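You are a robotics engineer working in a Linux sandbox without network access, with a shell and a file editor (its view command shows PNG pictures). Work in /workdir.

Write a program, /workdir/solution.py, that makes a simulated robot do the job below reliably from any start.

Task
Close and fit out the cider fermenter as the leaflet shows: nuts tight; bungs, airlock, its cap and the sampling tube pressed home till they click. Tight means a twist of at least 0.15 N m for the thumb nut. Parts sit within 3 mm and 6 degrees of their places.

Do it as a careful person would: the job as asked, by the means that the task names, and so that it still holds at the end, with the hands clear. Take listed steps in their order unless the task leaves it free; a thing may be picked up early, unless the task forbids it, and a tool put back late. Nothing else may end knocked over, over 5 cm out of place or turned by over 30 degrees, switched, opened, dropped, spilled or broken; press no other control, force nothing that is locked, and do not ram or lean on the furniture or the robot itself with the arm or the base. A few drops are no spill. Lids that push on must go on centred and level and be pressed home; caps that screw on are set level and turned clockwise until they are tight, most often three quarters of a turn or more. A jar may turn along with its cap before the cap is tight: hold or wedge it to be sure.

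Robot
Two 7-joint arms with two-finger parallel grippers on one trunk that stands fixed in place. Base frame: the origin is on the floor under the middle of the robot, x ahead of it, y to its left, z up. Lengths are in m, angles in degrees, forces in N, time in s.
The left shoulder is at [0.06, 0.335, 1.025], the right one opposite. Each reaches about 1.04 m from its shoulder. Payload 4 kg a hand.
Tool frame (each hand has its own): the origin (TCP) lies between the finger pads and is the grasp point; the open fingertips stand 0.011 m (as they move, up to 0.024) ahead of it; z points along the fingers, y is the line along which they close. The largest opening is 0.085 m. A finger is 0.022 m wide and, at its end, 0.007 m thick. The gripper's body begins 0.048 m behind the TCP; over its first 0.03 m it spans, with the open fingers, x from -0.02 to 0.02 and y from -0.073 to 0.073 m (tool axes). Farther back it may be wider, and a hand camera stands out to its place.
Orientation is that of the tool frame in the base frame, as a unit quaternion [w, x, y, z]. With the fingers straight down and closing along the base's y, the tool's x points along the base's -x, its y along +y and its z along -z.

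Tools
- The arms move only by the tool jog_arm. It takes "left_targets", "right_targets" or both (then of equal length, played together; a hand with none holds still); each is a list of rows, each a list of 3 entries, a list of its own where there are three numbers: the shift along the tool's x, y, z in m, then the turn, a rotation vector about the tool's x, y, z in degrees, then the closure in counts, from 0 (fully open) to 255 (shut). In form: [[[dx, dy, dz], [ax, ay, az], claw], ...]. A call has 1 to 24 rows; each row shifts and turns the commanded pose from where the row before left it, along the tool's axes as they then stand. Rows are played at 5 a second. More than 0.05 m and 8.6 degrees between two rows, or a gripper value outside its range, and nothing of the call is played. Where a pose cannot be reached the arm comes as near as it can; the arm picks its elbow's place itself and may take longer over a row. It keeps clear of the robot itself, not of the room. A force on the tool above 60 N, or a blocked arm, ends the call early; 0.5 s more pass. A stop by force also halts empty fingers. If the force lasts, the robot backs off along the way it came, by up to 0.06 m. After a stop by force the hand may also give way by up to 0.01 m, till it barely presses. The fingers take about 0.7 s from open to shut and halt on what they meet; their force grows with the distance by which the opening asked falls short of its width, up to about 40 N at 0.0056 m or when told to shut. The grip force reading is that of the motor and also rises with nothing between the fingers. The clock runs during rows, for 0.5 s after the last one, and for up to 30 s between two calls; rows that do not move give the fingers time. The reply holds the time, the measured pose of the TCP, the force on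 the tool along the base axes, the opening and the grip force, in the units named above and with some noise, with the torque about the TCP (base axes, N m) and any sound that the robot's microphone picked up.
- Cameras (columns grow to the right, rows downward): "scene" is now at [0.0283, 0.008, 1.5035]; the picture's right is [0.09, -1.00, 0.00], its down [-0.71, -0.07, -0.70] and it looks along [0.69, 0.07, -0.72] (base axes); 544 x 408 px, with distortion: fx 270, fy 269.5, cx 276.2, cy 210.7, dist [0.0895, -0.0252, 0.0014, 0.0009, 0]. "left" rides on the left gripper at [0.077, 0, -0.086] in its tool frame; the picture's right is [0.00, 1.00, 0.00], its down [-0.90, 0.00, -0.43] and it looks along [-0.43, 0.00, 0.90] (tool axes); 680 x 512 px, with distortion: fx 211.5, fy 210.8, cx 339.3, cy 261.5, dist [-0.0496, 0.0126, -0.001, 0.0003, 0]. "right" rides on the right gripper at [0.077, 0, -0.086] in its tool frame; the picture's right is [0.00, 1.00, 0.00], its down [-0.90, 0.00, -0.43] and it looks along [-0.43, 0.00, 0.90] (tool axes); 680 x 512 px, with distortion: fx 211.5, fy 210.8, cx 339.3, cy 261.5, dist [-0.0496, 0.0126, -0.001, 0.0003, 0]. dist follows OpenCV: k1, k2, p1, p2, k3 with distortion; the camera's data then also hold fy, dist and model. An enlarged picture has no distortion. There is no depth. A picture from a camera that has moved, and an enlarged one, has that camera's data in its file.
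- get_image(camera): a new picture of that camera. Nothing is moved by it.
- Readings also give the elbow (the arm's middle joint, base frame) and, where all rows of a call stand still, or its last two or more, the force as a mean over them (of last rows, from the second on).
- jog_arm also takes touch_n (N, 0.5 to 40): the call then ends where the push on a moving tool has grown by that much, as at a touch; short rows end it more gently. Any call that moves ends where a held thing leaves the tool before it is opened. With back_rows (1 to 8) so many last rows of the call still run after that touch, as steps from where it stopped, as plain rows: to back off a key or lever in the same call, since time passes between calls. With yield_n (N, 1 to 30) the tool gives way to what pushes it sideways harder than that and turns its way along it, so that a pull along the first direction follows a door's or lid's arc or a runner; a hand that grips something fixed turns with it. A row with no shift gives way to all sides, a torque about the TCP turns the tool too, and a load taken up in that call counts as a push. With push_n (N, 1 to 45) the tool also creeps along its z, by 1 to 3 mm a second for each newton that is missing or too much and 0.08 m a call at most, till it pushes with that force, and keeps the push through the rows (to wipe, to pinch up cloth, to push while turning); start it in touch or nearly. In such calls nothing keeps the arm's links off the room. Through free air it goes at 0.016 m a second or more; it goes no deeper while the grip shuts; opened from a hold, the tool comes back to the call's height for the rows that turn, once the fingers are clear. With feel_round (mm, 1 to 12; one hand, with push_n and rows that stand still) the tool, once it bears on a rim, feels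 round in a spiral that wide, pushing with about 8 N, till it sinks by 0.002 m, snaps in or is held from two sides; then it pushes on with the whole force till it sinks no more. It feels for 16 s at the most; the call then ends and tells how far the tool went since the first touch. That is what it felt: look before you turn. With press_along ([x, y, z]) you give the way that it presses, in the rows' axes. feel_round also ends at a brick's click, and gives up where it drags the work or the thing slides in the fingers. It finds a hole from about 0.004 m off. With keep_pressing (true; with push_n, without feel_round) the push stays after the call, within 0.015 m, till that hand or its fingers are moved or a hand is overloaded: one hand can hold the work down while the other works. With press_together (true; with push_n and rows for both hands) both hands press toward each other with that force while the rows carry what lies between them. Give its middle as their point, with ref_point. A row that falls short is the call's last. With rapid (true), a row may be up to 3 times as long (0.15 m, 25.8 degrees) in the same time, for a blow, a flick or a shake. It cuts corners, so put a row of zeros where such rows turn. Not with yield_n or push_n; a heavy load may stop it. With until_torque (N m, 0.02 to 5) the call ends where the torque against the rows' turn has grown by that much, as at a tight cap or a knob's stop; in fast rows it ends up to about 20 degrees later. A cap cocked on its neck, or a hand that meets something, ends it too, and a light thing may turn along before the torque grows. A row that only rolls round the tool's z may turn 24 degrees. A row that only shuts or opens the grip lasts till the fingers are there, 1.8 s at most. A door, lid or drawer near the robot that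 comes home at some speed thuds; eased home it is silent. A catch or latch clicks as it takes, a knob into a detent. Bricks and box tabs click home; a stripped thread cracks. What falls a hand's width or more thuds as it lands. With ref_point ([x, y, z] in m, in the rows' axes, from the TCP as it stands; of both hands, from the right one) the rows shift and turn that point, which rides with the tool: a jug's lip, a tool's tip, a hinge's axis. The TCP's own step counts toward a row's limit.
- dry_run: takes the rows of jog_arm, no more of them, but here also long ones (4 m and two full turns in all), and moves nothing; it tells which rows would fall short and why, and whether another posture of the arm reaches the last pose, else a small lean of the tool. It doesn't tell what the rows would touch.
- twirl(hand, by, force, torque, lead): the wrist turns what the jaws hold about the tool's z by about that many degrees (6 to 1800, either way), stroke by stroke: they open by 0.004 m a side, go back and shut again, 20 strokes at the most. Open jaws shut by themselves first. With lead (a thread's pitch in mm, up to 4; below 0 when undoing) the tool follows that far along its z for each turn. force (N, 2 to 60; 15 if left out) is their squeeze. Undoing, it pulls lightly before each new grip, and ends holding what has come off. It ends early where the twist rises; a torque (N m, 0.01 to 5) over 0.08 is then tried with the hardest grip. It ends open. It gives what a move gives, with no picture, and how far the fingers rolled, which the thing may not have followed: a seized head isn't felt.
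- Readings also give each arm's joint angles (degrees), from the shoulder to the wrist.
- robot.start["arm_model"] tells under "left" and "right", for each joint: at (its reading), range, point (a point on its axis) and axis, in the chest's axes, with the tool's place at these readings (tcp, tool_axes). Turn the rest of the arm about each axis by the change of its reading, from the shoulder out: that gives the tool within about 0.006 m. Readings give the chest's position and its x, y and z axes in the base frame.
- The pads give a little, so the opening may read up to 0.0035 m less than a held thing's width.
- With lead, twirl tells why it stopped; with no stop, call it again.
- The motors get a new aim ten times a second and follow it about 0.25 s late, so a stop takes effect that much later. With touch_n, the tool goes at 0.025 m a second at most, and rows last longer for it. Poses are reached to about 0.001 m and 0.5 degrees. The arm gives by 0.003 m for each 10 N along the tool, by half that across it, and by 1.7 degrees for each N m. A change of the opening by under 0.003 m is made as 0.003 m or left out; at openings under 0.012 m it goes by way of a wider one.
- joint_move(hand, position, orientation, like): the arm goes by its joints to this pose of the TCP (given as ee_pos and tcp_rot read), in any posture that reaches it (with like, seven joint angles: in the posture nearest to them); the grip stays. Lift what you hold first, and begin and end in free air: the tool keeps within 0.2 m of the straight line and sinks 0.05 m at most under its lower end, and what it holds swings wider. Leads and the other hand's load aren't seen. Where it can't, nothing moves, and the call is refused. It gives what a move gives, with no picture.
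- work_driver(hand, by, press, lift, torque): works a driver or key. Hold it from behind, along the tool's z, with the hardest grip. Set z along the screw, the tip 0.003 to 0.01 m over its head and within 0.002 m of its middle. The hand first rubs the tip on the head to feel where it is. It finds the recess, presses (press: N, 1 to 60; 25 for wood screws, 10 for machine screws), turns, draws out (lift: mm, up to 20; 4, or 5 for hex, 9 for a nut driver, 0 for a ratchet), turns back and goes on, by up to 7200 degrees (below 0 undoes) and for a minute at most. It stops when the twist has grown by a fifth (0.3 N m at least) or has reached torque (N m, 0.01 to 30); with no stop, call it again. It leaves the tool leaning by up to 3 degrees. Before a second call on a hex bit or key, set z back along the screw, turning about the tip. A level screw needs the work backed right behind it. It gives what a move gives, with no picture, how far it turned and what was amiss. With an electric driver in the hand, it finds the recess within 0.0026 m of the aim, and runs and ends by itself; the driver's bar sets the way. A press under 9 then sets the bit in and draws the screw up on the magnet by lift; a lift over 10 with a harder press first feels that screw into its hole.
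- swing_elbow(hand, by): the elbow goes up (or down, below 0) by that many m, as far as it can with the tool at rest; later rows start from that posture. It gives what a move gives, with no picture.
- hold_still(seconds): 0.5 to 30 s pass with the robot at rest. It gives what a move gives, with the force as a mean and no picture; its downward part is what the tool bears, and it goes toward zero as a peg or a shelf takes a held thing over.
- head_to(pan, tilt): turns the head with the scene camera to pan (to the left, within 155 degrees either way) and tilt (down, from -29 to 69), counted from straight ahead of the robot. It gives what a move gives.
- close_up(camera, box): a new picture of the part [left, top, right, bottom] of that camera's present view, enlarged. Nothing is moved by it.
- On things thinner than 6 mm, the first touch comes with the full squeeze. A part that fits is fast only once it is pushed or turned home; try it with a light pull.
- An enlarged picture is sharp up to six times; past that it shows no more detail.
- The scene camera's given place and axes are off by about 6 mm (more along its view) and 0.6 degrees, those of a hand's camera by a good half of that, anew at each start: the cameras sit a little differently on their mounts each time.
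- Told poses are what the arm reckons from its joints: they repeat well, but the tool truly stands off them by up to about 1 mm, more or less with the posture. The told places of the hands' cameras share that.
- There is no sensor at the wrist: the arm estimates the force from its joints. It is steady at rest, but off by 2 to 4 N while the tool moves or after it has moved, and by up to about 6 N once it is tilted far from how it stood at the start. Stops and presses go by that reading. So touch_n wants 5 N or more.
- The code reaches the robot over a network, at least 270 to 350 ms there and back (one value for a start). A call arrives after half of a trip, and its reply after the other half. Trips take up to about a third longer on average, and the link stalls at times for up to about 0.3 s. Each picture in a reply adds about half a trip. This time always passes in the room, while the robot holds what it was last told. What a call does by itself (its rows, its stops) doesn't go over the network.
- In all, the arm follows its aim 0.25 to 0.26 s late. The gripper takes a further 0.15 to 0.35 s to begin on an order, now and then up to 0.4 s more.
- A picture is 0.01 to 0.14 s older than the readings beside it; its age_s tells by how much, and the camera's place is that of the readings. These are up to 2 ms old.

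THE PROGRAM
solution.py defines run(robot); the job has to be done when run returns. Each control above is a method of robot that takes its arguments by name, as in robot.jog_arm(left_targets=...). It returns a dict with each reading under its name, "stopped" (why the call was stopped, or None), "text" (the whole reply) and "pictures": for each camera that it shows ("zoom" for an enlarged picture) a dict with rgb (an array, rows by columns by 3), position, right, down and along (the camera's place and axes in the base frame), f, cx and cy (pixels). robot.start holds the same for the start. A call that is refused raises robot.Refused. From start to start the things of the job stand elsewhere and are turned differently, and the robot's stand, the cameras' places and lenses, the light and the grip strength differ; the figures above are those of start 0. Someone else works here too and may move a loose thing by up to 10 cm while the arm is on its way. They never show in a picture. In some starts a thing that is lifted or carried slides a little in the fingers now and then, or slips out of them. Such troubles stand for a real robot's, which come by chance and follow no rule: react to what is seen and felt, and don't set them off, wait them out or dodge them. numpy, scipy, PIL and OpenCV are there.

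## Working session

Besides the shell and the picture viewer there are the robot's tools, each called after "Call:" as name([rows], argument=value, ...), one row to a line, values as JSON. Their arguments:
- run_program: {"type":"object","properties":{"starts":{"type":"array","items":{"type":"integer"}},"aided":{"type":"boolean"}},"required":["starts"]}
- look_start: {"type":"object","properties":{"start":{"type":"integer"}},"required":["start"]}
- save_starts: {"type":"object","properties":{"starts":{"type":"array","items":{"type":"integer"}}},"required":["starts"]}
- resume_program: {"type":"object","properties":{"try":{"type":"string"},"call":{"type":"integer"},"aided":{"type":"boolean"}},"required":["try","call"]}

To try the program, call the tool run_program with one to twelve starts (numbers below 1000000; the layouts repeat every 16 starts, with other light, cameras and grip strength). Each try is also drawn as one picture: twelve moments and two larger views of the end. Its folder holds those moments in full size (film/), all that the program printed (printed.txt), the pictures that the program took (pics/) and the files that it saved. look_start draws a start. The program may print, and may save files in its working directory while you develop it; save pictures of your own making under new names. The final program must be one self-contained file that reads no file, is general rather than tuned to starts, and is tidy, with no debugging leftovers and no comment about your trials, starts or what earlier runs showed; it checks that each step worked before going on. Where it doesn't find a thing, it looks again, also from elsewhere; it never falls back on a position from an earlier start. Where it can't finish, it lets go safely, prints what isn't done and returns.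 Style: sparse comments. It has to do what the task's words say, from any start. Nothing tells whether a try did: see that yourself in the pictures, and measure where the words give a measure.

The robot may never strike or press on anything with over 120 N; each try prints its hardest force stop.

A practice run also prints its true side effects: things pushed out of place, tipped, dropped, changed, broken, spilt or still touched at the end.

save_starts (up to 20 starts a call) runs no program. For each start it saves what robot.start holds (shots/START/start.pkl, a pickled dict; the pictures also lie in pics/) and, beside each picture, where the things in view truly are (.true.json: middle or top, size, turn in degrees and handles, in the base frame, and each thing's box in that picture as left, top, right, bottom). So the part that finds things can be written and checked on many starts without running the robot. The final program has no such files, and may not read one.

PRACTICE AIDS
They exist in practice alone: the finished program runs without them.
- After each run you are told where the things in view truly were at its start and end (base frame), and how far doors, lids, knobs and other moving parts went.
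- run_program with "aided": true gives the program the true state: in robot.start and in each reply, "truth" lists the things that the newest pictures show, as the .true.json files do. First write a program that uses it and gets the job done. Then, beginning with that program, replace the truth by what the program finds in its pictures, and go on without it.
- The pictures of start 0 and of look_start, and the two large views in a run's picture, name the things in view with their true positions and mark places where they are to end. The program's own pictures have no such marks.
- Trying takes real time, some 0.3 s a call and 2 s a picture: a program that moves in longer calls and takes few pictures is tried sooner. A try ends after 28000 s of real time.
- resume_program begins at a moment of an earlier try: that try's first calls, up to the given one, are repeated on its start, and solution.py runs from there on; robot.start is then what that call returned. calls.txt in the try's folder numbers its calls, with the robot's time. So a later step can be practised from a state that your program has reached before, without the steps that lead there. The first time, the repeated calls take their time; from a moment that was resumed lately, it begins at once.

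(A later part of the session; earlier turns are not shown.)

Call:
run_program(starts=[224,225,226,227,228,229,230,231])

```text
start 224: the program ran to its end; ended at 1522 s after 585 calls; force stops 0; side effects: none; picture: runs/041_start224/film.png
truly, at the start (base frame, m): cider fermenter middle [0.728, 0.057, 0.828], turned -101.0 degrees; seal ring middle [0.881, -0.321, 0.752], turned -46.0 degrees; fermenter lid middle [0.805, 0.382, 0.771], turned -90.0 degrees; airlock bell middle [0.708, -0.318, 0.767], turned 42.0 degrees; thermometer middle [0.69, -0.217, 0.761], turned 20.0 degrees; thumb nut middle [0.729, 0.204, 0.749], turned 153.0 degrees; thumb nut middle [0.567, 0.232, 0.749], turned 67.0 degrees; red bung middle [0.666, 0.488, 0.764], turned -90.0 degrees; blue bung middle [0.666, 0.436, 0.764], turned -90.0 degrees; yellow bung middle [0.668, 0.533, 0.753], turned 108.0 degrees; airlock body middle [0.584, 0.055, 0.756], turned -51.0 degrees; airlock cap middle [0.728, -0.395, 0.76], turned -177.0 degrees; sampling tube middle [0.714, -0.154, 0.81], turned -76.0 degrees
truly, at the end (base frame, m): cider fermenter middle [0.729, 0.055, 0.828], turned -103.0 degrees; seal ring middle [0.717, 0.058, 0.89], turned -13.0 degrees; fermenter lid middle [0.732, 0.054, 0.904], turned -103.0 degrees; airlock bell middle [0.748, 0.049, 0.964], turned 45.0 degrees; thermometer middle [0.708, 0.086, 0.89], turned 92.0 degrees; thumb nut middle [0.736, 0.138, 0.912], turned -92.0 degrees; thumb nut middle [0.699, -0.023, 0.912], turned 4.0 degrees; red bung middle [0.748, 0.05, 0.913], turned -92.0 degrees; blue bung middle [0.709, 0.086, 0.914], turned -118.0 degrees; yellow bung middle [0.697, 0.034, 0.913], turned 20.0 degrees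; airlock body middle [0.748, 0.05, 0.94], turned -148.0 degrees; airlock cap middle [0.748, 0.05, 0.975], turned -114.0 degrees; sampling tube middle [0.697, 0.034, 0.897], turned -72.0 degrees
The seal ring is in place.
The lid is in place.
The first nut is tight.
The second nut is tight.
The red bung is clicked home.
The blue bung is clicked home.
The yellow bung is clicked home.
The airlock body is clicked home.
The bell is in place.
The airlock cap is clicked home.
The thermometer is in place.
The sampling tube is clicked home.
The fermenter is closed and fitted out.

start 225: the program ran to its end; ended at 1546 s after 557 calls; force stops 0; side effects: none; picture: runs/041_start225/film.png
truly, at the start (base frame, m): cider fermenter middle [0.692, 0.041, 0.828], turned -86.0 degrees; seal ring middle [0.81, -0.364, 0.754], turned -129.0 degrees; fermenter lid middle [0.762, 0.312, 0.771], turned -100.0 degrees; airlock bell middle [0.593, -0.381, 0.767], turned 160.0 degrees; thermometer middle [0.805, -0.183, 0.756], turned 105.0 degrees; thumb nut middle [0.515, 0.223, 0.749], turned -151.0 degrees; thumb nut middle [0.543, -0.048, 0.749], turned 94.0 degrees; red bung middle [0.644, 0.441, 0.764], turned -100.0 degrees; blue bung middle [0.635, 0.39, 0.764], turned -100.0 degrees; yellow bung middle [0.63, 0.486, 0.753], turned 0.0 degrees; airlock body middle [0.68, -0.164, 0.766], turned -63.0 degrees; airlock cap middle [0.656, -0.347, 0.762], turned 173.0 degrees; sampling tube middle [0.726, -0.209, 0.81], turned -100.0 degrees; lid board middle [0.719, 0.32, 0.752], turned -100.0 degrees
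truly, at the end (base frame, m): cider fermenter middle [0.692, 0.04, 0.828], turned -86.0 degrees; seal ring middle [0.679, 0.04, 0.89], turned -81.0 degrees; fermenter lid middle [0.693, 0.04, 0.904], turned -86.0 degrees; airlock bell middle [0.709, 0.043, 0.964], turned 176.0 degrees; thermometer middle [0.661, 0.065, 0.89], turned 103.0 degrees; thumb nut middle [0.686, -0.043, 0.912], turned 149.0 degrees; thumb nut middle [0.674, 0.122, 0.912], turned 75.0 degrees; red bung middle [0.71, 0.042, 0.913], turned -112.0 degrees; blue bung middle [0.662, 0.065, 0.913], turned -131.0 degrees; yellow bung middle [0.665, 0.012, 0.914], turned -3.0 degrees; airlock body middle [0.71, 0.042, 0.94], turned 99.0 degrees; airlock cap middle [0.71, 0.042, 0.975], turned 162.0 degrees; sampling tube middle [0.666, 0.012, 0.897], turned -82.0 degrees
The seal ring is in place.
The lid is in place.
The first nut is tight.
The second nut is tight.
The red bung is clicked home.
The blue bung is clicked home.
The yellow bung is clicked home.
The airlock body is clicked home.
The bell is in place.
The airlock cap is clicked home.
The thermometer is in place.
The sampling tube is clicked home.
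The fermenter is closed and fitted out.

start 226: the program ran to its end; ended at 1987 s after 762 calls; force stops 0; side effects: none; picture: runs/041_start226/film.png
truly, at the start (base frame, m): cider fermenter middle [0.68, -0.015, 0.828], turned -76.0 degrees; seal ring middle [0.814, -0.378, 0.754], turned -31.0 degrees; fermenter lid middle [0.751, 0.336, 0.771], turned -87.0 degrees; airlock bell middle [0.632, -0.346, 0.767], turned -174.0 degrees; thermometer middle [0.904, -0.285, 0.798], turned -151.0 degrees; thumb nut middle [0.516, 0.272, 0.749], turned -58.0 degrees; thumb nut middle [0.574, 0.154, 0.749], turned 80.0 degrees; red bung middle [0.607, 0.433, 0.764], turned -87.0 degrees; blue bung middle [0.61, 0.381, 0.764], turned -87.0 degrees; yellow bung middle [0.698, 0.48, 0.753], turned -133.0 degrees; airlock body middle [0.835, -0.253, 0.763], turned -31.0 degrees; airlock cap middle [0.56, -0.347, 0.762], turned -54.0 degrees; sampling tube middle [0.686, -0.199, 0.81], turned -91.0 degrees
truly, at the end (base frame, m): cider fermenter middle [0.679, -0.017, 0.828], turned -77.0 degrees; seal ring middle [0.668, -0.021, 0.89], turned -48.0 degrees; fermenter lid middle [0.681, -0.017, 0.904], turned -77.0 degrees; airlock bell middle [0.697, -0.013, 0.964], turned -163.0 degrees; thermometer middle [0.645, 0.003, 0.89], turned 47.0 degrees; thumb nut middle [0.648, 0.061, 0.912], turned 44.0 degrees; thumb nut middle [0.686, -0.1, 0.912], turned 35.0 degrees; red bung middle [0.697, -0.013, 0.913], turned 21.0 degrees; blue bung middle [0.646, 0.003, 0.913], turned -99.0 degrees; yellow bung middle [0.658, -0.05, 0.913], turned -164.0 degrees; airlock body middle [0.697, -0.013, 0.94], turned 159.0 degrees; airlock cap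 middle [0.697, -0.013, 0.975], turned -72.0 degrees; sampling tube middle [0.658, -0.05, 0.897], turned -93.0 degrees; lid board middle [0.707, 0.333, 0.752], turned -87.0 degrees
The seal ring is in place.
The lid is in place.
Trouble: the first nut did not get tight.
The first nut is tight.
The second nut is tight.
Trouble: the left arm was stopped on its way: stopped (left hand): the held thing left the tool; the commanded pose is now the measured one.
The red bung is clicked home.
The blue bung is clicked home.
The yellow bung is clicked home.
The airlock body is clicked home.
Trouble: the bell slipped out of the fingers.
The bell is in place.
The airlock cap is clicked home.
The thermometer is in place.
The sampling tube is clicked home.
The fermenter is closed and fitted out.

start 227: the program ran to its end; ended at 1599 s after 598 calls; force stops 0; side effects: none; picture: runs/041_start227/film.png
truly, at the start (base frame, m): cider fermenter middle [0.665, 0.078, 0.828], turned -84.0 degrees; seal ring middle [0.812, -0.285, 0.754], turned 66.0 degrees; fermenter lid middle [0.744, 0.375, 0.771], turned -90.0 degrees; airlock bell middle [0.624, -0.249, 0.767], turned -110.0 degrees; thermometer middle [0.727, -0.146, 0.756], turned -162.0 degrees; thumb nut middle [0.815, 0.202, 0.749], turned 143.0 degrees; thumb nut middle [0.521, 0.191, 0.749], turned 28.0 degrees; red bung middle [0.605, 0.48, 0.764], turned -90.0 degrees; blue bung middle [0.605, 0.428, 0.764], turned -90.0 degrees; yellow bung middle [0.548, 0.541, 0.753], turned -120.0 degrees; airlock body middle [0.84, -0.066, 0.756], turned 88.0 degrees; airlock cap middle [0.608, -0.377, 0.762], turned 57.0 degrees; sampling tube middle [0.66, -0.172, 0.81], turned -86.0 degrees
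truly, at the end (base frame, m): cider fermenter middle [0.665, 0.078, 0.828], turned -84.0 degrees; seal ring middle [0.653, 0.077, 0.89], turned 92.0 degrees; fermenter lid middle [0.667, 0.078, 0.904], turned -84.0 degrees; airlock bell middle [0.683, 0.08, 0.964], turned -133.0 degrees; thermometer middle [0.635, 0.102, 0.89], turned 107.0 degrees; thumb nut middle [0.643, 0.159, 0.912], turned 91.0 degrees; thumb nut middle [0.662, -0.006, 0.912], turned -23.0 degrees; red bung middle [0.684, 0.08, 0.913], turned -113.0 degrees; blue bung middle [0.634, 0.101, 0.913], turned -114.0 degrees; yellow bung middle [0.64, 0.048, 0.913], turned -151.0 degrees; airlock body middle [0.684, 0.08, 0.94], turned -99.0 degrees; airlock cap middle [0.684, 0.08, 0.975], turned 49.0 degrees; sampling tube middle [0.64, 0.048, 0.897], turned -80.0 degrees; lid board middle [0.7, 0.375, 0.752], turned -90.0 degrees
The seal ring is in place.
The lid is in place.
The first nut is tight.
The second nut is tight.
The red bung is clicked home.
The blue bung is clicked home.
The yellow bung is clicked home.
The airlock body is clicked home.
The bell is in place.
The airlock cap is clicked home.
The thermometer is in place.
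The sampling tube is clicked home.
The fermenter is closed and fitted out.

start 228: the program ran to its end; ended at 1759 s after 681 calls; force stops 0; side effects: none; picture: runs/041_start228/film.png
truly, at the start (base frame, m): cider fermenter middle [0.706, 0.022, 0.828], turned -90.0 degrees; seal ring middle [0.809, -0.425, 0.754], turned -126.0 degrees; fermenter lid middle [0.752, 0.336, 0.771], turned -90.0 degrees; airlock bell middle [0.637, -0.374, 0.767], turned -111.0 degrees; thermometer middle [0.844, -0.281, 0.76], turned -24.0 degrees; thumb nut middle [0.519, 0.215, 0.749], turned 135.0 degrees; thumb nut middle [0.69, 0.159, 0.749], turned 111.0 degrees; red bung middle [0.612, 0.44, 0.764], turned -90.0 degrees; blue bung middle [0.613, 0.388, 0.764], turned -90.0 degrees; yellow bung middle [0.549, 0.306, 0.753], turned 37.0 degrees; airlock body middle [0.58, 0.105, 0.756], turned -153.0 degrees; airlock cap middle [0.587, -0.324, 0.762], turned 80.0 degrees; sampling tube middle [0.721, -0.214, 0.81], turned -96.0 degrees
truly, at the end (base frame, m): cider fermenter middle [0.706, 0.022, 0.828], turned -89.0 degrees; seal ring middle [0.693, 0.022, 0.89], turned -104.0 degrees; fermenter lid middle [0.708, 0.022, 0.904], turned -89.0 degrees; airlock bell middle [0.724, 0.023, 0.964], turned -113.0 degrees; thermometer middle [0.678, 0.049, 0.89], turned -82.0 degrees; thumb nut middle [0.695, -0.061, 0.912], turned 56.0 degrees; thumb nut middle [0.693, 0.105, 0.912], turned -142.0 degrees; red bung middle [0.725, 0.023, 0.913], turned -96.0 degrees; blue bung middle [0.678, 0.049, 0.913], turned -119.0 degrees; yellow bung middle [0.678, -0.005, 0.913], turned 38.0 degrees; airlock body middle [0.725, 0.023, 0.94],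 turned 136.0 degrees; airlock cap middle [0.725, 0.023, 0.975], turned 58.0 degrees; sampling tube middle [0.678, -0.005, 0.897], turned -78.0 degrees; lid board middle [0.708, 0.336, 0.752], turned -90.0 degrees
The seal ring is in place.
The lid is in place.
The first nut is tight.
The second nut is tight.
The red bung is clicked home.
The blue bung is clicked home.
The yellow bung is clicked home.
The airlock body is clicked home.
Trouble: the bell is not where it was.
The bell is in place.
Trouble: the right arm was stopped on its way: stopped (right hand): the held thing left the tool; the commanded pose is now the measured one.
The airlock cap is clicked home.
The thermometer is in place.
The sampling tube is clicked home.
The fermenter is closed and fitted out.

start 229: the program ran to its end; ended at 1920 s after 724 calls; force stops 0; side effects: none; picture: runs/041_start229/film.png
truly, at the start (base frame, m): cider fermenter middle [0.668, 0.11, 0.828], turned -92.0 degrees; seal ring middle [0.809, -0.214, 0.754], turned -177.0 degrees; fermenter lid middle [0.775, 0.407, 0.771], turned -97.0 degrees; airlock bell middle [0.746, -0.335, 0.757], turned -105.0 degrees; thermometer middle [0.638, 0.007, 0.798], turned 37.0 degrees; thumb nut middle [0.605, 0.275, 0.749], turned -21.0 degrees; thumb nut middle [0.724, 0.261, 0.751], turned 179.0 degrees; red bung middle [0.651, 0.529, 0.764], turned -97.0 degrees; blue bung middle [0.644, 0.478, 0.764], turned -97.0 degrees; yellow bung middle [0.535, 0.549, 0.753], turned 33.0 degrees; airlock body middle [0.755, -0.04, 0.766], turned -119.0 degrees; airlock cap middle [0.553, -0.265, 0.762], turned 100.0 degrees; sampling tube middle [0.702, -0.061, 0.81], turned -95.0 degrees; airlock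 board middle [0.694, -0.156, 0.78], turned -95.0 degrees; lid board middle [0.731, 0.413, 0.752], turned -97.0 degrees
truly, at the end (base frame, m): cider fermenter middle [0.668, 0.11, 0.828], turned -93.0 degrees; seal ring middle [0.655, 0.111, 0.89], turned -151.0 degrees; fermenter lid middle [0.67, 0.11, 0.904], turned -92.0 degrees; airlock bell middle [0.686, 0.108, 0.964], turned -91.0 degrees; thermometer middle [0.641, 0.138, 0.89], turned -157.0 degrees; thumb nut middle [0.66, 0.194, 0.912], turned -167.0 degrees; thumb nut middle [0.652, 0.028, 0.912], turned -40.0 degrees; red bung middle [0.687, 0.109, 0.913], turned -140.0 degrees; blue bung middle [0.641, 0.138, 0.913], turned -116.0 degrees; yellow bung middle [0.639, 0.084, 0.913], turned -9.0 degrees; airlock body middle [0.687, 0.109, 0.94], turned -134.0 degrees; airlock cap middle [0.687, 0.109, 0.975], turned 129.0 degrees; sampling tube middle [0.639, 0.084, 0.897], turned -132.0 degrees; lid board middle [0.731, 0.413, 0.752], turned -97.0 degrees
The seal ring is in place.
The lid is in place.
The first nut is tight.
The second nut is tight.
The red bung is clicked home.
The blue bung is clicked home.
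The yellow bung is clicked home.
The airlock body is clicked home.
The bell is in place.
The airlock cap is clicked home.
The thermometer is in place.
The sampling tube is clicked home.
The fermenter is closed and fitted out.

start 230: the program ran to its end; ended at 1650 s after 640 calls; force stops 0; side effects: none; picture: runs/041_start230/film.png
truly, at the start (base frame, m): cider fermenter middle [0.692, 0.095, 0.828], turned -85.0 degrees; seal ring middle [0.792, -0.272, 0.754], turned -108.0 degrees; fermenter lid middle [0.751, 0.363, 0.771], turned -90.0 degrees; airlock bell middle [0.535, -0.228, 0.757], turned 154.0 degrees; thermometer middle [0.741, -0.197, 0.808], turned 125.0 degrees; thumb nut middle [0.523, 0.284, 0.749], turned 114.0 degrees; thumb nut middle [0.749, 0.233, 0.759], turned 22.0 degrees; red bung middle [0.613, 0.469, 0.764], turned -90.0 degrees; blue bung middle [0.612, 0.417, 0.764], turned -90.0 degrees; yellow bung middle [0.661, 0.513, 0.753], turned -153.0 degrees; airlock body middle [0.571, 0.073, 0.756], turned -35.0 degrees; airlock cap middle [0.618, -0.23, 0.762], turned 47.0 degrees; sampling tube middle [0.688, -0.143, 0.81], turned -90.0 degrees; lid board middle [0.707, 0.363, 0.752], turned -90.0 degrees
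truly, at the end (base frame, m): cider fermenter middle [0.691, 0.094, 0.828], turned -86.0 degrees; seal ring middle [0.678, 0.094, 0.89], turned -146.0 degrees; fermenter lid middle [0.693, 0.095, 0.904], turned -86.0 degrees; airlock bell middle [0.71, 0.096, 0.964], turned -173.0 degrees; thermometer middle [0.662, 0.119, 0.89], turned 139.0 degrees; thumb nut middle [0.673, 0.176, 0.912], turned 78.0 degrees; thumb nut middle [0.685, 0.011, 0.912], turned -18.0 degrees; red bung middle [0.71, 0.096, 0.913], turned -95.0 degrees; blue bung middle [0.661, 0.119, 0.913], turned -116.0 degrees; yellow bung middle [0.665, 0.066, 0.913], turned 177.0 degrees; airlock body middle [0.71, 0.096, 0.94], turned -143.0 degrees; airlock cap middle [0.71, 0.096, 0.975], turned 66.0 degrees; sampling tube middle [0.665, 0.066, 0.897], turned -88.0 degrees; lid board middle [0.707, 0.363, 0.752], turned -90.0 degrees
The seal ring is in place.
The lid is in place.
The first nut is tight.
The second nut is tight.
The red bung is clicked home.
The blue bung is clicked home.
The yellow bung is clicked home.
The airlock body is clicked home.
The bell is in place.
The airlock cap is clicked home.
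The thermometer is in place.
The sampling tube is clicked home.
The fermenter is closed and fitted out.

start 231: the program ran to its end; ended at 1697 s after 624 calls; force stops 0; side effects: none; picture: runs/041_start231/film.png
truly, at the start (base frame, m): cider fermenter middle [0.676, 0.001, 0.828], turned -108.0 degrees; seal ring middle [0.822, -0.328, 0.754], turned -103.0 degrees; fermenter lid middle [0.772, 0.336, 0.771], turned -88.0 degrees; airlock bell middle [0.565, -0.293, 0.767], turned -141.0 degrees; thermometer middle [0.831, -0.225, 0.761], turned -22.0 degrees; thumb nut middle [0.514, 0.066, 0.749], turned 106.0 degrees; thumb nut middle [0.558, 0.164, 0.749], turned -61.0 degrees; red bung middle [0.629, 0.437, 0.764], turned -88.0 degrees; blue bung middle [0.631, 0.385, 0.764], turned -88.0 degrees; yellow bung middle [0.586, 0.511, 0.753], turned 147.0 degrees; airlock body middle [0.579, -0.217, 0.766], turned 56.0 degrees; airlock cap middle [0.618, -0.339, 0.762], turned -95.0 degrees; sampling tube middle [0.678, -0.183, 0.81], turned -86.0 degrees; airlock board middle [0.686, -0.278, 0.78], turned -86.0 degrees
truly, at the end (base frame, m): cider fermenter middle [0.676, 0.003, 0.828], turned -107.0 degrees; seal ring middle [0.664, 0.007, 0.89], turned -136.0 degrees; fermenter lid middle [0.678, 0.002, 0.904], turned -107.0 degrees; airlock bell middle [0.693, -0.002, 0.964], turned -112.0 degrees; thermometer middle [0.657, 0.037, 0.89], turned -42.0 degrees; thumb nut middle [0.64, -0.073, 0.912], turned 59.0 degrees; thumb nut middle [0.69, 0.086, 0.912], turned -85.0 degrees; red bung middle [0.694, -0.002, 0.913], turned -145.0 degrees; blue bung middle [0.657, 0.037, 0.913], turned -100.0 degrees; yellow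 bung middle [0.641, -0.014, 0.913], turned 124.0 degrees; airlock body middle [0.694, -0.002, 0.94], turned 138.0 degrees; airlock cap middle [0.694, -0.002, 0.975], turned -97.0 degrees; sampling tube middle [0.641, -0.014, 0.897], turned -74.0 degrees
The seal ring is in place.
The lid is in place.
The first nut is tight.
Trouble: the fingers missed the second nut.
The second nut is tight.
The red bung is clicked home.
The blue bung is clicked home.
The yellow bung is clicked home.
The airlock body is clicked home.
The bell is in place.
The airlock cap is clicked home.
Trouble: no clear way for the left arm.
The thermometer is in place.
The sampling tube is clicked home.
The fermenter is closed and fitted out.
```

```bash
cd /workdir
ls runs/041_start226; grep -n -i "twirl\|until_torque" runs/041_start226/calls.txt | cut -c1-260 | head -40
```

```text
calls.txt
film
film.png
pics
printed.txt
solution.py
204:204 444.5 s twirl
268:268 650.7 s twirl
269:269 711.9 s twirl
270:270 779.1 s twirl
305:305 908.8 s twirl
306:306 969.5 s twirl
307:307 1028.0 s twirl
```

View /workdir/runs/041_start226/film.png

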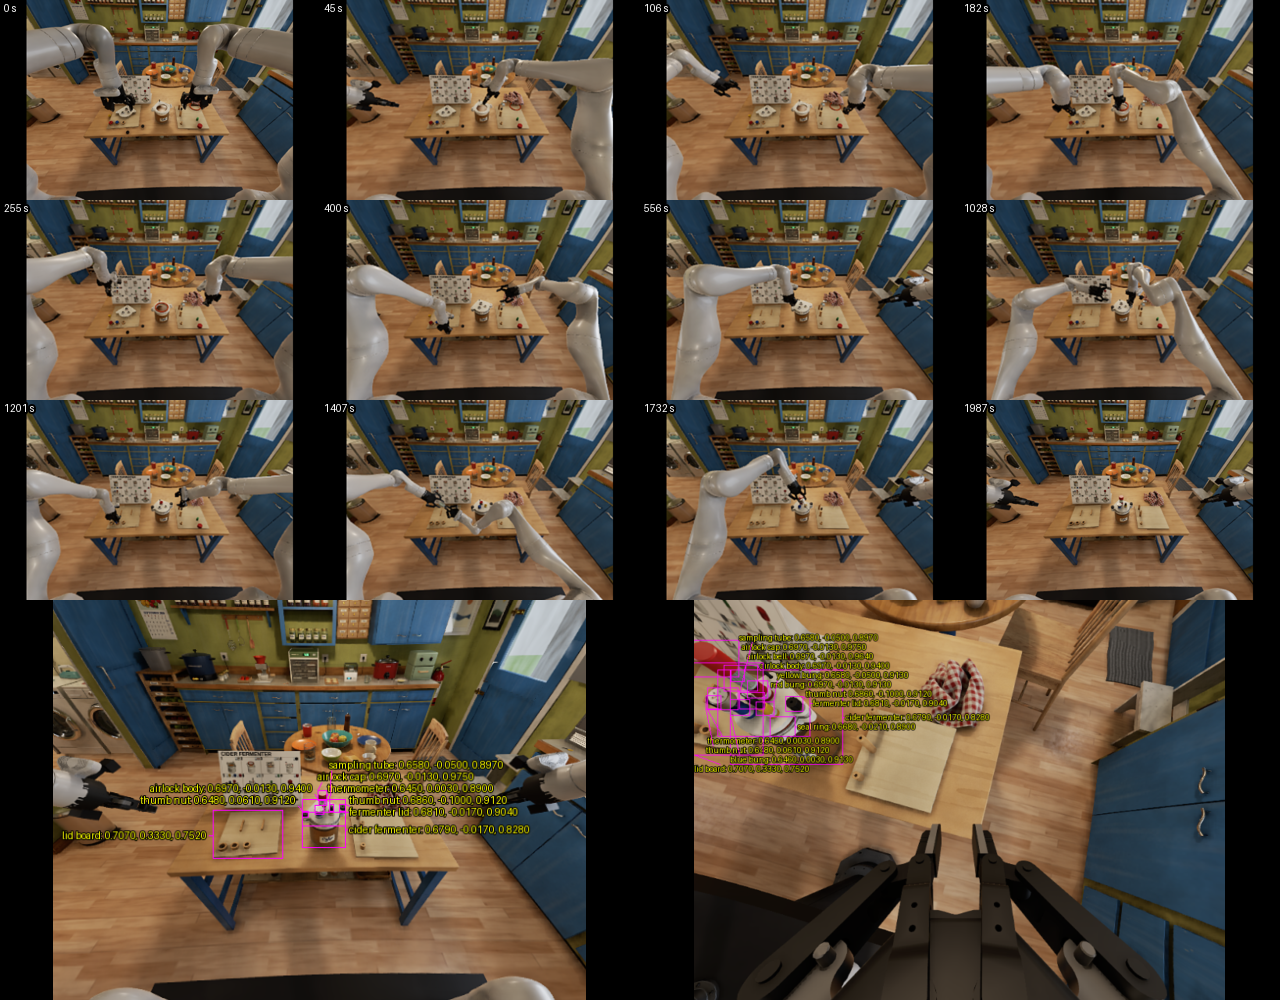

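```bash
cd /workdir && sed -n 185,272p runs/041_start226/calls.txt | awk '{printf "%s | ", $0} END {print ""}'; ls runs/041_start226/pics | awk -F_ '$1>=185 && $1<=272' | grep png | tr '\n' ' '; grep -n "did not get tight" -B45 -A12 solution.py
```

```text
185 395.7 s jog_arm | 186 398.3 s jog_arm | 187 400.0 s jog_arm | 188 401.2 s jog_arm | 189 402.9 s jog_arm | 190 405.7 s joint_move | 191 408.0 s joint_move | 192 409.3 s jog_arm | 193 410.5 s jog_arm | 194 410.9 s close_up | 195 412.6 s joint_move | 196 413.0 s close_up | 197 415.2 s jog_arm | 198 415.6 s close_up | 199 416.1 s close_up | 200 417.9 s jog_arm | 201 420.2 s jog_arm | 202 420.5 s close_up | 203 421.1 s close_up | 204 444.5 s twirl | 205 446.3 s jog_arm | 206 447.8 s jog_arm | 207 448.2 s close_up | 208 448.7 s close_up | 209 452.1 s joint_move | 210 454.1 s joint_move | 211 454.5 s close_up | 212 456.4 s joint_move | 213 459.3 s joint_move | 214 462.4 s joint_move | 215 462.8 s close_up | 216 467.4 s joint_move | 217 467.8 s close_up | 218 473.6 s joint_move | 219 477.8 s joint_move | 220 478.1 s close_up | 221 491.1 s joint_move | 222 491.4 s close_up | 223 497.2 s joint_move | 224 500.3 s joint_move | 225 500.6 s close_up | 226 506.5 s hold_still | 227 508.2 s joint_move | 228 510.7 s joint_move | 229 511.1 s close_up | 230 513.4 s joint_move | 231 517.1 s joint_move | 232 517.4 s close_up | 233 524.3 s jog_arm | 234 527.2 s joint_move | 235 529.9 s joint_move | 236 532.9 s joint_move | 237 534.0 s jog_arm | 238 534.3 s close_up | 239 535.9 s jog_arm | 240 538.6 s jog_arm | 241 540.5 s jog_arm | 242 542.5 s jog_arm | 243 544.4 s jog_arm | 244 547.5 s joint_move | 245 553.3 s joint_move | 246 554.8 s jog_arm | 247 556.1 s jog_arm | 248 556.5 s close_up | 249 561.3 s joint_move | 250 561.6 s close_up |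 251 563.8 s jog_arm | 252 564.1 s close_up | 253 564.7 s close_up | 254 566.4 s jog_arm | 255 568.9 s jog_arm | 256 570.5 s jog_arm | 257 570.9 s close_up | 258 571.4 s close_up | 259 573.8 s jog_arm | 260 576.4 s jog_arm | 261 577.6 s jog_arm | 262 580.3 s joint_move | 263 581.4 s jog_arm | 264 581.7 s close_up | 265 583.5 s jog_arm | 266 586.2 s jog_arm | 267 588.0 s jog_arm | 268 650.7 s twirl | 269 711.9 s twirl | 270 779.1 s twirl | 271 780.8 s jog_arm | 272 782.3 s jog_arm | 
187_zoom.png 190_zoom.png 192_zoom.png 193_zoom.png 195_zoom.png 199_zoom.png 202_zoom.png 203_zoom.png 206_zoom.png 207_zoom.png 211_zoom.png 213_zoom.png 217_zoom.png 228_zoom.png 230_zoom.png 232_zoom.png 233_zoom.png 236_zoom.png 237_zoom.png 243_zoom.png 244_zoom.png 247_zoom.png 251_zoom.png 253_zoom.png 257_zoom.png 259_zoom.png 263_zoom.png 267_zoom.png 270_zoom.png 2602-class Job(Placer):
2603-    """Goes through the leaflet's steps, and tries a step again where it fails."""
2604-
2605-    ATTEMPTS = 9
2606-
2607-    def __init__(self, robot):
2608-        super().__init__(robot)
2609-        self.doubts = []
2610-
2611-    def survey(self):
2612-        for hand in HANDS:
2613-            self.park(hand)
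2614-        self.find_jar()
2615-        self.calibrate()
2616-        self.survey_table()
2617-        for name in self.BOARDS:
2618-            if name not in self.things:
2619-                self.find(name)
2620-
2621-    def share_out_nuts(self):
2622-        """Gives each stud the nut that gets there more easily."""
2623-        if all(name in self.things for name in NUTS):
2624-            costs = []
2625-            for _ in range(2):
2626-                costs.append(sum(min(self.choose(name)[0], 20) for name in NUTS))
2627-                self.swap_nuts()
2628-            if costs[1] < costs[0]:
2629-                self.swap_nuts()
2630-
2631-    def swap_nuts(self):
2632-        first, second = (self.things[name] for name in NUTS)
2633-        first.T, second.T = second.T, first.T
2634-
2635-    def install(self, name):
2636-        fitting, hand = self.fittings[name], self.holder()
2637-        if not ((hand or name in self.things) and self.is_in(name) and (hand or fitting.rest or self.fits(name, 1.25))):
2638-            hand = hand or self.fetch(name)
2639-            if self.way_home(hand)[0] == np.inf:
2640-                hand = self.pass_over(hand)
2641-            self.bring(hand)
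2642-            self.clicked = False
2643-            self.enter(hand)
2644-        if name in NUTS:
2645-            if not self.screw(hand, name):
2646-                self.is_home(name)
2647:                raise Trouble(f"the {name} did not get tight")
2648-        elif hand:
2649-            if fitting.pressed and not self.clicked:
2650-                self.press(hand, self.height(hand) + 0.004)
2651-            self.release(hand)
2652-        if fitting.pressed and not self.clicked:
2653-            self.is_home(name)
2654-            if self.is_in(name):
2655-                self.thumb(name)
2656-        if not self.is_home(name):
2657-            raise Trouble(f"the {name} does not sit in its place")
2658-        if fitting.pressed and not self.clicked:
2659-            if self.strictness > 0.85:
```

Call:
run_program(starts=[232,233,234,235,236,237,238,239])

```text
start 232: the program ran to its end; ended at 1625 s after 611 calls; force stops 0; side effects: none; picture: runs/042_start232/film.png
truly, at the start (base frame, m): cider fermenter middle [0.676, 0.032, 0.828], turned -80.0 degrees; seal ring middle [0.769, -0.368, 0.754], turned 172.0 degrees; fermenter lid middle [0.739, 0.329, 0.771], turned -90.0 degrees; airlock bell middle [0.631, -0.389, 0.767], turned 44.0 degrees; thermometer middle [0.563, -0.222, 0.808], turned 133.0 degrees; thumb nut middle [0.808, 0.152, 0.749], turned 3.0 degrees; thumb nut middle [0.596, 0.184, 0.75], turned 41.0 degrees; red bung middle [0.6, 0.434, 0.764], turned -90.0 degrees; blue bung middle [0.6, 0.382, 0.764], turned -90.0 degrees; yellow bung middle [0.521, 0.393, 0.753], turned -150.0 degrees; airlock body middle [0.743, -0.225, 0.766], turned -115.0 degrees; airlock cap middle [0.532, -0.405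, 0.759], turned -170.0 degrees; sampling tube middle [0.672, -0.183, 0.81], turned -90.0 degrees; lid board middle [0.695, 0.329, 0.752], turned -90.0 degrees; airlock board middle [0.672, -0.278, 0.78], turned -90.0 degrees
truly, at the end (base frame, m): cider fermenter middle [0.675, 0.032, 0.828], turned -80.0 degrees; seal ring middle [0.663, 0.031, 0.89], turned -119.0 degrees; fermenter lid middle [0.678, 0.033, 0.904], turned -80.0 degrees; airlock bell middle [0.694, 0.035, 0.964], turned 38.0 degrees; thermometer middle [0.643, 0.054, 0.89], turned 116.0 degrees; thumb nut middle [0.65, 0.112, 0.912], turned -58.0 degrees; thumb nut middle [0.677, -0.052, 0.912], turned -24.0 degrees; red bung middle [0.694, 0.036, 0.913], turned -125.0 degrees; blue bung middle [0.644, 0.054, 0.914], turned -103.0 degrees; yellow bung middle [0.653, 0.001, 0.913], turned -170.0 degrees; airlock body middle [0.694, 0.036, 0.94], turned -144.0 degrees; airlock cap middle [0.694, 0.036, 0.975], turned 22.0 degrees; sampling tube middle [0.653, 0.001, 0.897], turned -81.0 degrees; lid board middle [0.695, 0.329, 0.752], turned -90.0 degrees
The seal ring is in place.
The lid is in place.
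The first nut is tight.
The second nut is tight.
The red bung is clicked home.
The blue bung is clicked home.
The yellow bung is clicked home.
The airlock body is clicked home.
The bell is in place.
The airlock cap is clicked home.
The thermometer is in place.
The sampling tube is clicked home.
The fermenter is closed and fitted out.

start 233: the program ran to its end; ended at 1594 s after 628 calls; force stops 0; side effects: none; picture: runs/042_start233/film.png
truly, at the start (base frame, m): cider fermenter middle [0.708, 0.106, 0.828], turned -114.0 degrees; seal ring middle [0.843, -0.249, 0.752], turned -59.0 degrees; fermenter lid middle [0.759, 0.413, 0.771], turned -96.0 degrees; airlock bell middle [0.649, -0.291, 0.767], turned -23.0 degrees; thermometer middle [0.715, -0.144, 0.761], turned 174.0 degrees; thumb nut middle [0.619, 0.274, 0.749], turned -72.0 degrees; thumb nut middle [0.567, 0.302, 0.759], turned 27.0 degrees; red bung middle [0.633, 0.533, 0.764], turned -96.0 degrees; blue bung middle [0.627, 0.482, 0.764], turned -96.0 degrees; yellow bung middle [0.539, 0.546, 0.753], turned -69.0 degrees; airlock body middle [0.53, 0.05, 0.756], turned -125.0 degrees; airlock cap middle [0.519, -0.237, 0.757], turned 65.0 degrees; sampling tube middle [0.666, -0.126, 0.81], turned -83.0 degrees; airlock board middle [0.677, -0.22, 0.78], turned -83.0 degrees; lid board middle [0.715, 0.418, 0.752], turned -96.0 degrees
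truly, at the end (base frame, m): cider fermenter middle [0.707, 0.106, 0.828], turned -113.0 degrees; seal ring middle [0.696, 0.111, 0.89], turned -3.0 degrees; fermenter lid middle [0.709, 0.105, 0.904], turned -113.0 degrees; airlock bell middle [0.724, 0.099, 0.964], turned 13.0 degrees; thermometer middle [0.692, 0.142, 0.891], turned 142.0 degrees; thumb nut middle [0.728, 0.187, 0.912], turned 159.0 degrees; thumb nut middle [0.664, 0.034, 0.912], turned -82.0 degrees; red bung middle [0.724, 0.099, 0.913], turned -102.0 degrees; blue bung middle [0.692, 0.142, 0.914], turned -134.0 degrees; yellow bung middle [0.671, 0.092, 0.913], turned -91.0 degrees; airlock body middle [0.724, 0.099, 0.94], turned 128.0 degrees; airlock cap middle [0.724, 0.099, 0.975], turned 161.0 degrees; sampling tube middle [0.671, 0.092, 0.897], turned -75.0 degrees; lid board middle [0.715, 0.418, 0.752], turned -96.0 degrees
The seal ring is in place.
The lid is in place.
The first nut is tight.
The second nut is tight.
The red bung is clicked home.
The blue bung is clicked home.
The yellow bung is clicked home.
The airlock body is clicked home.
The bell is in place.
The airlock cap is clicked home.
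The thermometer is in place.
The sampling tube is clicked home.
The fermenter is closed and fitted out.

start 234: the program ran to its end; ended at 1674 s after 640 calls; force stops 0; side effects: none; picture: runs/042_start234/film.png
truly, at the start (base frame, m): cider fermenter middle [0.66, 0.02, 0.828], turned -90.0 degrees; seal ring middle [0.824, -0.283, 0.754], turned -100.0 degrees; fermenter lid middle [0.776, 0.343, 0.771], turned -89.0 degrees; airlock bell middle [0.554, -0.326, 0.749], turned 107.0 degrees; thermometer middle [0.516, -0.065, 0.798], turned -57.0 degrees; thumb nut middle [0.63, 0.163, 0.749], turned -15.0 degrees; thumb nut middle [0.743, 0.161, 0.749], turned 143.0 degrees; red bung middle [0.634, 0.444, 0.764], turned -89.0 degrees; blue bung middle [0.636, 0.392, 0.764], turned -89.0 degrees; yellow bung middle [0.534, 0.296, 0.753], turned -137.0 degrees; airlock body middle [0.541, 0.031, 0.756], turned -72.0 degrees; airlock cap middle [0.727, -0.438, 0.758], turned 97.0 degrees; sampling tube middle [0.68, -0.196, 0.81], turned -71.0 degrees
truly, at the end (base frame, m): cider fermenter middle [0.659, 0.02, 0.828], turned -90.0 degrees; seal ring middle [0.648, 0.021, 0.89], turned -129.0 degrees; fermenter lid middle [0.662, 0.021, 0.904], turned -90.0 degrees; airlock bell middle [0.678, 0.02, 0.964], turned -15.0 degrees; thermometer middle [0.631, 0.048, 0.89], turned -16.0 degrees; thumb nut middle [0.647, -0.063, 0.912], turned 162.0 degrees; thumb nut middle [0.647, 0.103, 0.912], turned 102.0 degrees; red bung middle [0.678, 0.021, 0.913], turned -98.0 degrees; blue bung middle [0.632, 0.048, 0.913], turned -118.0 degrees; yellow bung middle [0.632, -0.006, 0.914], turned -157.0 degrees; airlock body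 middle [0.678, 0.021, 0.94], turned -135.0 degrees; airlock cap middle [0.678, 0.021, 0.975], turned 142.0 degrees; sampling tube middle [0.632, -0.006, 0.897], turned -71.0 degrees
The seal ring is in place.
The lid is in place.
The first nut is tight.
Trouble: the second nut is not where it was.
The second nut is tight.
The red bung is clicked home.
The blue bung is clicked home.
The yellow bung is clicked home.
The airlock body is clicked home.
The bell is in place.
The airlock cap is clicked home.
The thermometer is in place.
The sampling tube is clicked home.
The fermenter is closed and fitted out.

start 235: the program ran to its end; ended at 1646 s after 615 calls; force stops 0; side effects: none; picture: runs/042_start235/film.png
truly, at the start (base frame, m): cider fermenter middle [0.702, -0.005, 0.828], turned -90.0 degrees; seal ring middle [0.781, -0.324, 0.754], turned 85.0 degrees; fermenter lid middle [0.75, 0.338, 0.771], turned -89.0 degrees; airlock bell middle [0.606, -0.36, 0.767], turned -55.0 degrees; thermometer middle [0.731, -0.199, 0.761], turned -29.0 degrees; thumb nut middle [0.758, 0.154, 0.749], turned -140.0 degrees; thumb nut middle [0.674, 0.192, 0.753], turned -19.0 degrees; red bung middle [0.609, 0.441, 0.764], turned -89.0 degrees; blue bung middle [0.61, 0.389, 0.764], turned -89.0 degrees; yellow bung middle [0.545, 0.351, 0.753], turned 180.0 degrees; airlock body middle [0.624, -0.238, 0.766], turned -85.0 degrees; airlock cap middle [0.586, -0.436, 0.76], turned -100.0 degrees; sampling tube middle [0.672, -0.193, 0.81], turned -86.0 degrees; lid board middle [0.705, 0.338, 0.752], turned -89.0 degrees; airlock board middle [0.678, -0.288, 0.78], turned -86.0 degrees
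truly, at the end (base frame, m): cider fermenter middle [0.701, -0.004, 0.828], turned -89.0 degrees; seal ring middle [0.689, -0.003, 0.89], turned 145.0 degrees; fermenter lid middle [0.703, -0.005, 0.904], turned -89.0 degrees; airlock bell middle [0.72, -0.005, 0.964], turned -37.0 degrees; thermometer middle [0.673, 0.021, 0.89], turned 94.0 degrees; thumb nut middle [0.688, 0.079, 0.912], turned -175.0 degrees; thumb nut middle [0.69, -0.087, 0.912], turned 122.0 degrees; red bung middle [0.72, -0.005, 0.913], turned -97.0 degrees; blue bung middle [0.673, 0.022, 0.913], turned -97.0 degrees; yellow bung middle [0.674, -0.032, 0.913], turned -172.0 degrees; airlock body middle [0.72, -0.005, 0.94], turned -129.0 degrees; airlock cap middle [0.72, -0.005, 0.975], turned -39.0 degrees; sampling tube middle [0.674, -0.032, 0.897], turned -94.0 degrees; lid board middle [0.705, 0.338, 0.752], turned -89.0 degrees
The seal ring is in place.
The lid is in place.
The first nut is tight.
The second nut is tight.
The red bung is clicked home.
The blue bung is clicked home.
Trouble: the left arm was stopped on its way: stopped (left hand): the held thing left the tool; the commanded pose is now the measured one.
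The yellow bung is clicked home.
The airlock body is clicked home.
The bell is in place.
The airlock cap is clicked home.
The thermometer is in place.
The sampling tube is clicked home.
The fermenter is closed and fitted out.

start 236: the program ran to its end; ended at 1603 s after 601 calls; force stops 0; side effects: none; picture: runs/042_start236/film.png
truly, at the start (base frame, m): cider fermenter middle [0.66, 0.02, 0.828], turned -90.0 degrees; seal ring middle [0.795, -0.365, 0.754], turned 164.0 degrees; fermenter lid middle [0.755, 0.336, 0.771], turned -88.0 degrees; airlock bell middle [0.623, -0.312, 0.767], turned 95.0 degrees; thermometer middle [0.75, -0.14, 0.756], turned 32.0 degrees; thumb nut middle [0.683, 0.16, 0.749], turned 158.0 degrees; thumb nut middle [0.526, 0.225, 0.749], turned 170.0 degrees; red bung middle [0.612, 0.436, 0.764], turned -88.0 degrees; blue bung middle [0.614, 0.384, 0.764], turned -88.0 degrees; yellow bung middle [0.52, 0.46, 0.753], turned -63.0 degrees; airlock body middle [0.939, -0.212, 0.756], turned 180.0 degrees; airlock cap middle [0.607, -0.374, 0.762], turned -97.0 degrees; sampling tube middle [0.697, -0.212, 0.81], turned -92.0 degrees; lid board middle [0.711, 0.335, 0.752], turned -88.0 degrees
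truly, at the end (base frame, m): cider fermenter middle [0.661, 0.017, 0.828], turned -91.0 degrees; seal ring middle [0.649, 0.017, 0.89], turned 177.0 degrees; fermenter lid middle [0.663, 0.017, 0.904], turned -92.0 degrees; airlock bell middle [0.679, 0.016, 0.964], turned 107.0 degrees; thermometer middle [0.634, 0.045, 0.89], turned 23.0 degrees; thumb nut middle [0.651, 0.101, 0.912], turned -33.0 degrees; thumb nut middle [0.647, -0.065, 0.912], turned 44.0 degrees; red bung middle [0.68, 0.017, 0.913], turned -98.0 degrees; blue bung middle [0.634, 0.045, 0.913], turned -99.0 degrees; yellow bung middle [0.633, -0.009, 0.913], turned -98.0 degrees; airlock body middle [0.68, 0.017, 0.94], turned 70.0 degrees; airlock cap middle [0.68, 0.017, 0.975], turned -83.0 degrees; sampling tube middle [0.633, -0.009, 0.897], turned -63.0 degrees
The seal ring is in place.
The lid is in place.
The first nut is tight.
The second nut is tight.
The red bung is clicked home.
The blue bung is clicked home.
The yellow bung is clicked home.
The airlock body is clicked home.
The bell is in place.
The airlock cap is clicked home.
The thermometer is in place.
The sampling tube is clicked home.
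The fermenter is closed and fitted out.

start 237: the program ran to its end; ended at 1696 s after 606 calls; force stops 0; side effects: none; picture: runs/042_start237/film.png
truly, at the start (base frame, m): cider fermenter middle [0.713, 0.056, 0.828], turned -97.0 degrees; seal ring middle [0.79, -0.456, 0.754], turned 47.0 degrees; fermenter lid middle [0.794, 0.325, 0.771], turned -90.0 degrees; airlock bell middle [0.675, -0.354, 0.767], turned -159.0 degrees; thermometer middle [0.828, -0.184, 0.756], turned -33.0 degrees; thumb nut middle [0.579, 0.237, 0.749], turned 139.0 degrees; thumb nut middle [0.684, -0.118, 0.749], turned 104.0 degrees; red bung middle [0.655, 0.43, 0.764], turned -90.0 degrees; blue bung middle [0.655, 0.378, 0.764], turned -90.0 degrees; yellow bung middle [0.627, 0.484, 0.753], turned -98.0 degrees; airlock body middle [0.582, -0.11, 0.756], turned -71.0 degrees; airlock cap middle [0.613, -0.367, 0.762], turned 37.0 degrees; sampling tube middle [0.748, -0.216, 0.81], turned -98.0 degrees
truly, at the end (base frame, m): cider fermenter middle [0.713, 0.055, 0.828], turned -97.0 degrees; seal ring middle [0.7, 0.057, 0.89], turned 120.0 degrees; fermenter lid middle [0.715, 0.054, 0.904], turned -97.0 degrees; airlock bell middle [0.732, 0.053, 0.964], turned -166.0 degrees; thermometer middle [0.689, 0.085, 0.89], turned -104.0 degrees; thumb nut middle [0.711, 0.139, 0.912], turned 109.0 degrees; thumb nut middle [0.691, -0.026, 0.912], turned 93.0 degrees; red bung middle [0.732, 0.053, 0.913], turned -110.0 degrees; blue bung middle [0.689, 0.085, 0.913], turned -91.0 degrees; yellow bung middle [0.683, 0.032, 0.914], turned -136.0 degrees; airlock body middle [0.732, 0.053, 0.94], turned 111.0 degrees; airlock cap middle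 [0.732, 0.053, 0.975], turned 16.0 degrees; sampling tube middle [0.683, 0.032, 0.897], turned -99.0 degrees
The seal ring is in place.
The lid is in place.
The first nut is tight.
The second nut is tight.
The red bung is clicked home.
The blue bung is clicked home.
Trouble: the left arm was stopped on its way: stopped (left hand): the held thing left the tool; the commanded pose is now the measured one.
The yellow bung is clicked home.
The airlock body is clicked home.
The bell is in place.
The airlock cap is clicked home.
Trouble: the left hand has no room to start from.
The thermometer is in place.
The sampling tube is clicked home.
The fermenter is closed and fitted out.

start 238: the program ran to its end; ended at 1924 s after 718 calls; force stops 0; side effects: none; picture: runs/042_start238/film.png
truly, at the start (base frame, m): cider fermenter middle [0.69, 0.145, 0.828], turned -91.0 degrees; seal ring middle [0.83, -0.278, 0.754], turned 120.0 degrees; fermenter lid middle [0.751, 0.426, 0.771], turned -94.0 degrees; airlock bell middle [0.511, -0.228, 0.757], turned -25.0 degrees; thermometer middle [0.925, -0.136, 0.751], turned 1.0 degrees; thumb nut middle [0.659, 0.302, 0.759], turned 102.0 degrees; thumb nut middle [0.575, 0.288, 0.752], turned 37.0 degrees; red bung middle [0.619, 0.541, 0.764], turned -94.0 degrees; blue bung middle [0.615, 0.489, 0.764], turned -94.0 degrees; yellow bung middle [0.518, 0.55, 0.753], turned 100.0 degrees; airlock body middle [0.675, -0.03, 0.756], turned 37.0 degrees; airlock cap middle [0.595, -0.268, 0.762], turned -118.0 degrees; sampling tube middle [0.72, -0.12, 0.81], turned -99.0 degrees
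truly, at the end (base frame, m): cider fermenter middle [0.69, 0.145, 0.828], turned -91.0 degrees; seal ring middle [0.678, 0.146, 0.89], turned -162.0 degrees; fermenter lid middle [0.692, 0.145, 0.904], turned -91.0 degrees; airlock bell middle [0.709, 0.145, 0.964], turned 36.0 degrees; thermometer middle [0.663, 0.172, 0.89], turned -166.0 degrees; thumb nut middle [0.676, 0.063, 0.912], turned -143.0 degrees; thumb nut middle [0.68, 0.228, 0.912], turned -62.0 degrees; red bung middle [0.709, 0.145, 0.913], turned -143.0 degrees; blue bung middle [0.663, 0.172, 0.913], turned -126.0 degrees; yellow bung middle [0.662, 0.119, 0.913], turned 81.0 degrees; airlock body middle [0.709, 0.145, 0.94], turned 59.0 degrees; airlock cap middle [0.709, 0.145, 0.975], turned -89.0 degrees; sampling tube middle [0.662, 0.119, 0.897], turned -81.0 degrees; lid board middle [0.707, 0.429, 0.752], turned -94.0 degrees
The seal ring is in place.
The lid is in place.
Trouble: the fingers met something on their way to the first nut.
Trouble: the first nut cannot change hands.
The first nut is tight.
The second nut is tight.
The red bung is clicked home.
The blue bung is clicked home.
The yellow bung is clicked home.
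The airlock body is clicked home.
The bell is in place.
The airlock cap is clicked home.
The thermometer is in place.
The sampling tube is clicked home.
The fermenter is closed and fitted out.

start 239: the program ran to its end; ended at 1485 s after 547 calls; force stops 0; side effects: none; picture: runs/042_start239/film.png
truly, at the start (base frame, m): cider fermenter middle [0.666, 0.131, 0.828], turned -87.0 degrees; seal ring middle [0.79, -0.196, 0.754], turned 30.0 degrees; fermenter lid middle [0.731, 0.422, 0.771], turned -91.0 degrees; airlock bell middle [0.664, -0.358, 0.749], turned 178.0 degrees; thermometer middle [0.59, -0.094, 0.758], turned -7.0 degrees; thumb nut middle [0.831, 0.249, 0.749], turned -5.0 degrees; thumb nut middle [0.632, 0.272, 0.749], turned 16.0 degrees; red bung middle [0.592, 0.528, 0.764], turned -91.0 degrees; blue bung middle [0.592, 0.476, 0.764], turned -91.0 degrees; yellow bung middle [0.592, 0.424, 0.764], turned -91.0 degrees; airlock body middle [0.561, -0.036, 0.756], turned 75.0 degrees; airlock cap middle [0.624, -0.266, 0.762], turned 134.0 degrees; sampling tube middle [0.709, -0.099, 0.81], turned -85.0 degrees; airlock board middle [0.718, -0.194, 0.78], turned -85.0 degrees
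truly, at the end (base frame, m): cider fermenter middle [0.666, 0.131, 0.828], turned -87.0 degrees; seal ring middle [0.654, 0.131, 0.89], turned 53.0 degrees; fermenter lid middle [0.669, 0.131, 0.904], turned -86.0 degrees; airlock bell middle [0.686, 0.135, 0.964], turned -64.0 degrees; thermometer middle [0.638, 0.157, 0.89], turned 112.0 degrees; thumb nut middle [0.659, 0.048, 0.912], turned 15.0 degrees; thumb nut middle [0.649, 0.213, 0.912], turned -67.0 degrees; red bung middle [0.686, 0.132, 0.913], turned -118.0 degrees; blue bung middle [0.638, 0.156, 0.913], turned -117.0 degrees; yellow bung middle [0.641, 0.103, 0.913], turned -117.0 degrees; airlock body middle [0.686, 0.132, 0.94], turned -117.0 degrees; airlock cap middle [0.686, 0.132, 0.975], turned 153.0 degrees; sampling tube middle [0.641, 0.103, 0.897], turned -69.0 degrees; lid board middle [0.686, 0.422, 0.752], turned -90.0 degrees
The seal ring is in place.
The lid is in place.
The first nut is tight.
The second nut is tight.
The red bung is clicked home.
The blue bung is clicked home.
The yellow bung is clicked home.
The airlock body is clicked home.
The bell is in place.
The airlock cap is clicked home.
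The thermometer is in place.
The sampling tube is clicked home.
The fermenter is closed and fitted out.
```

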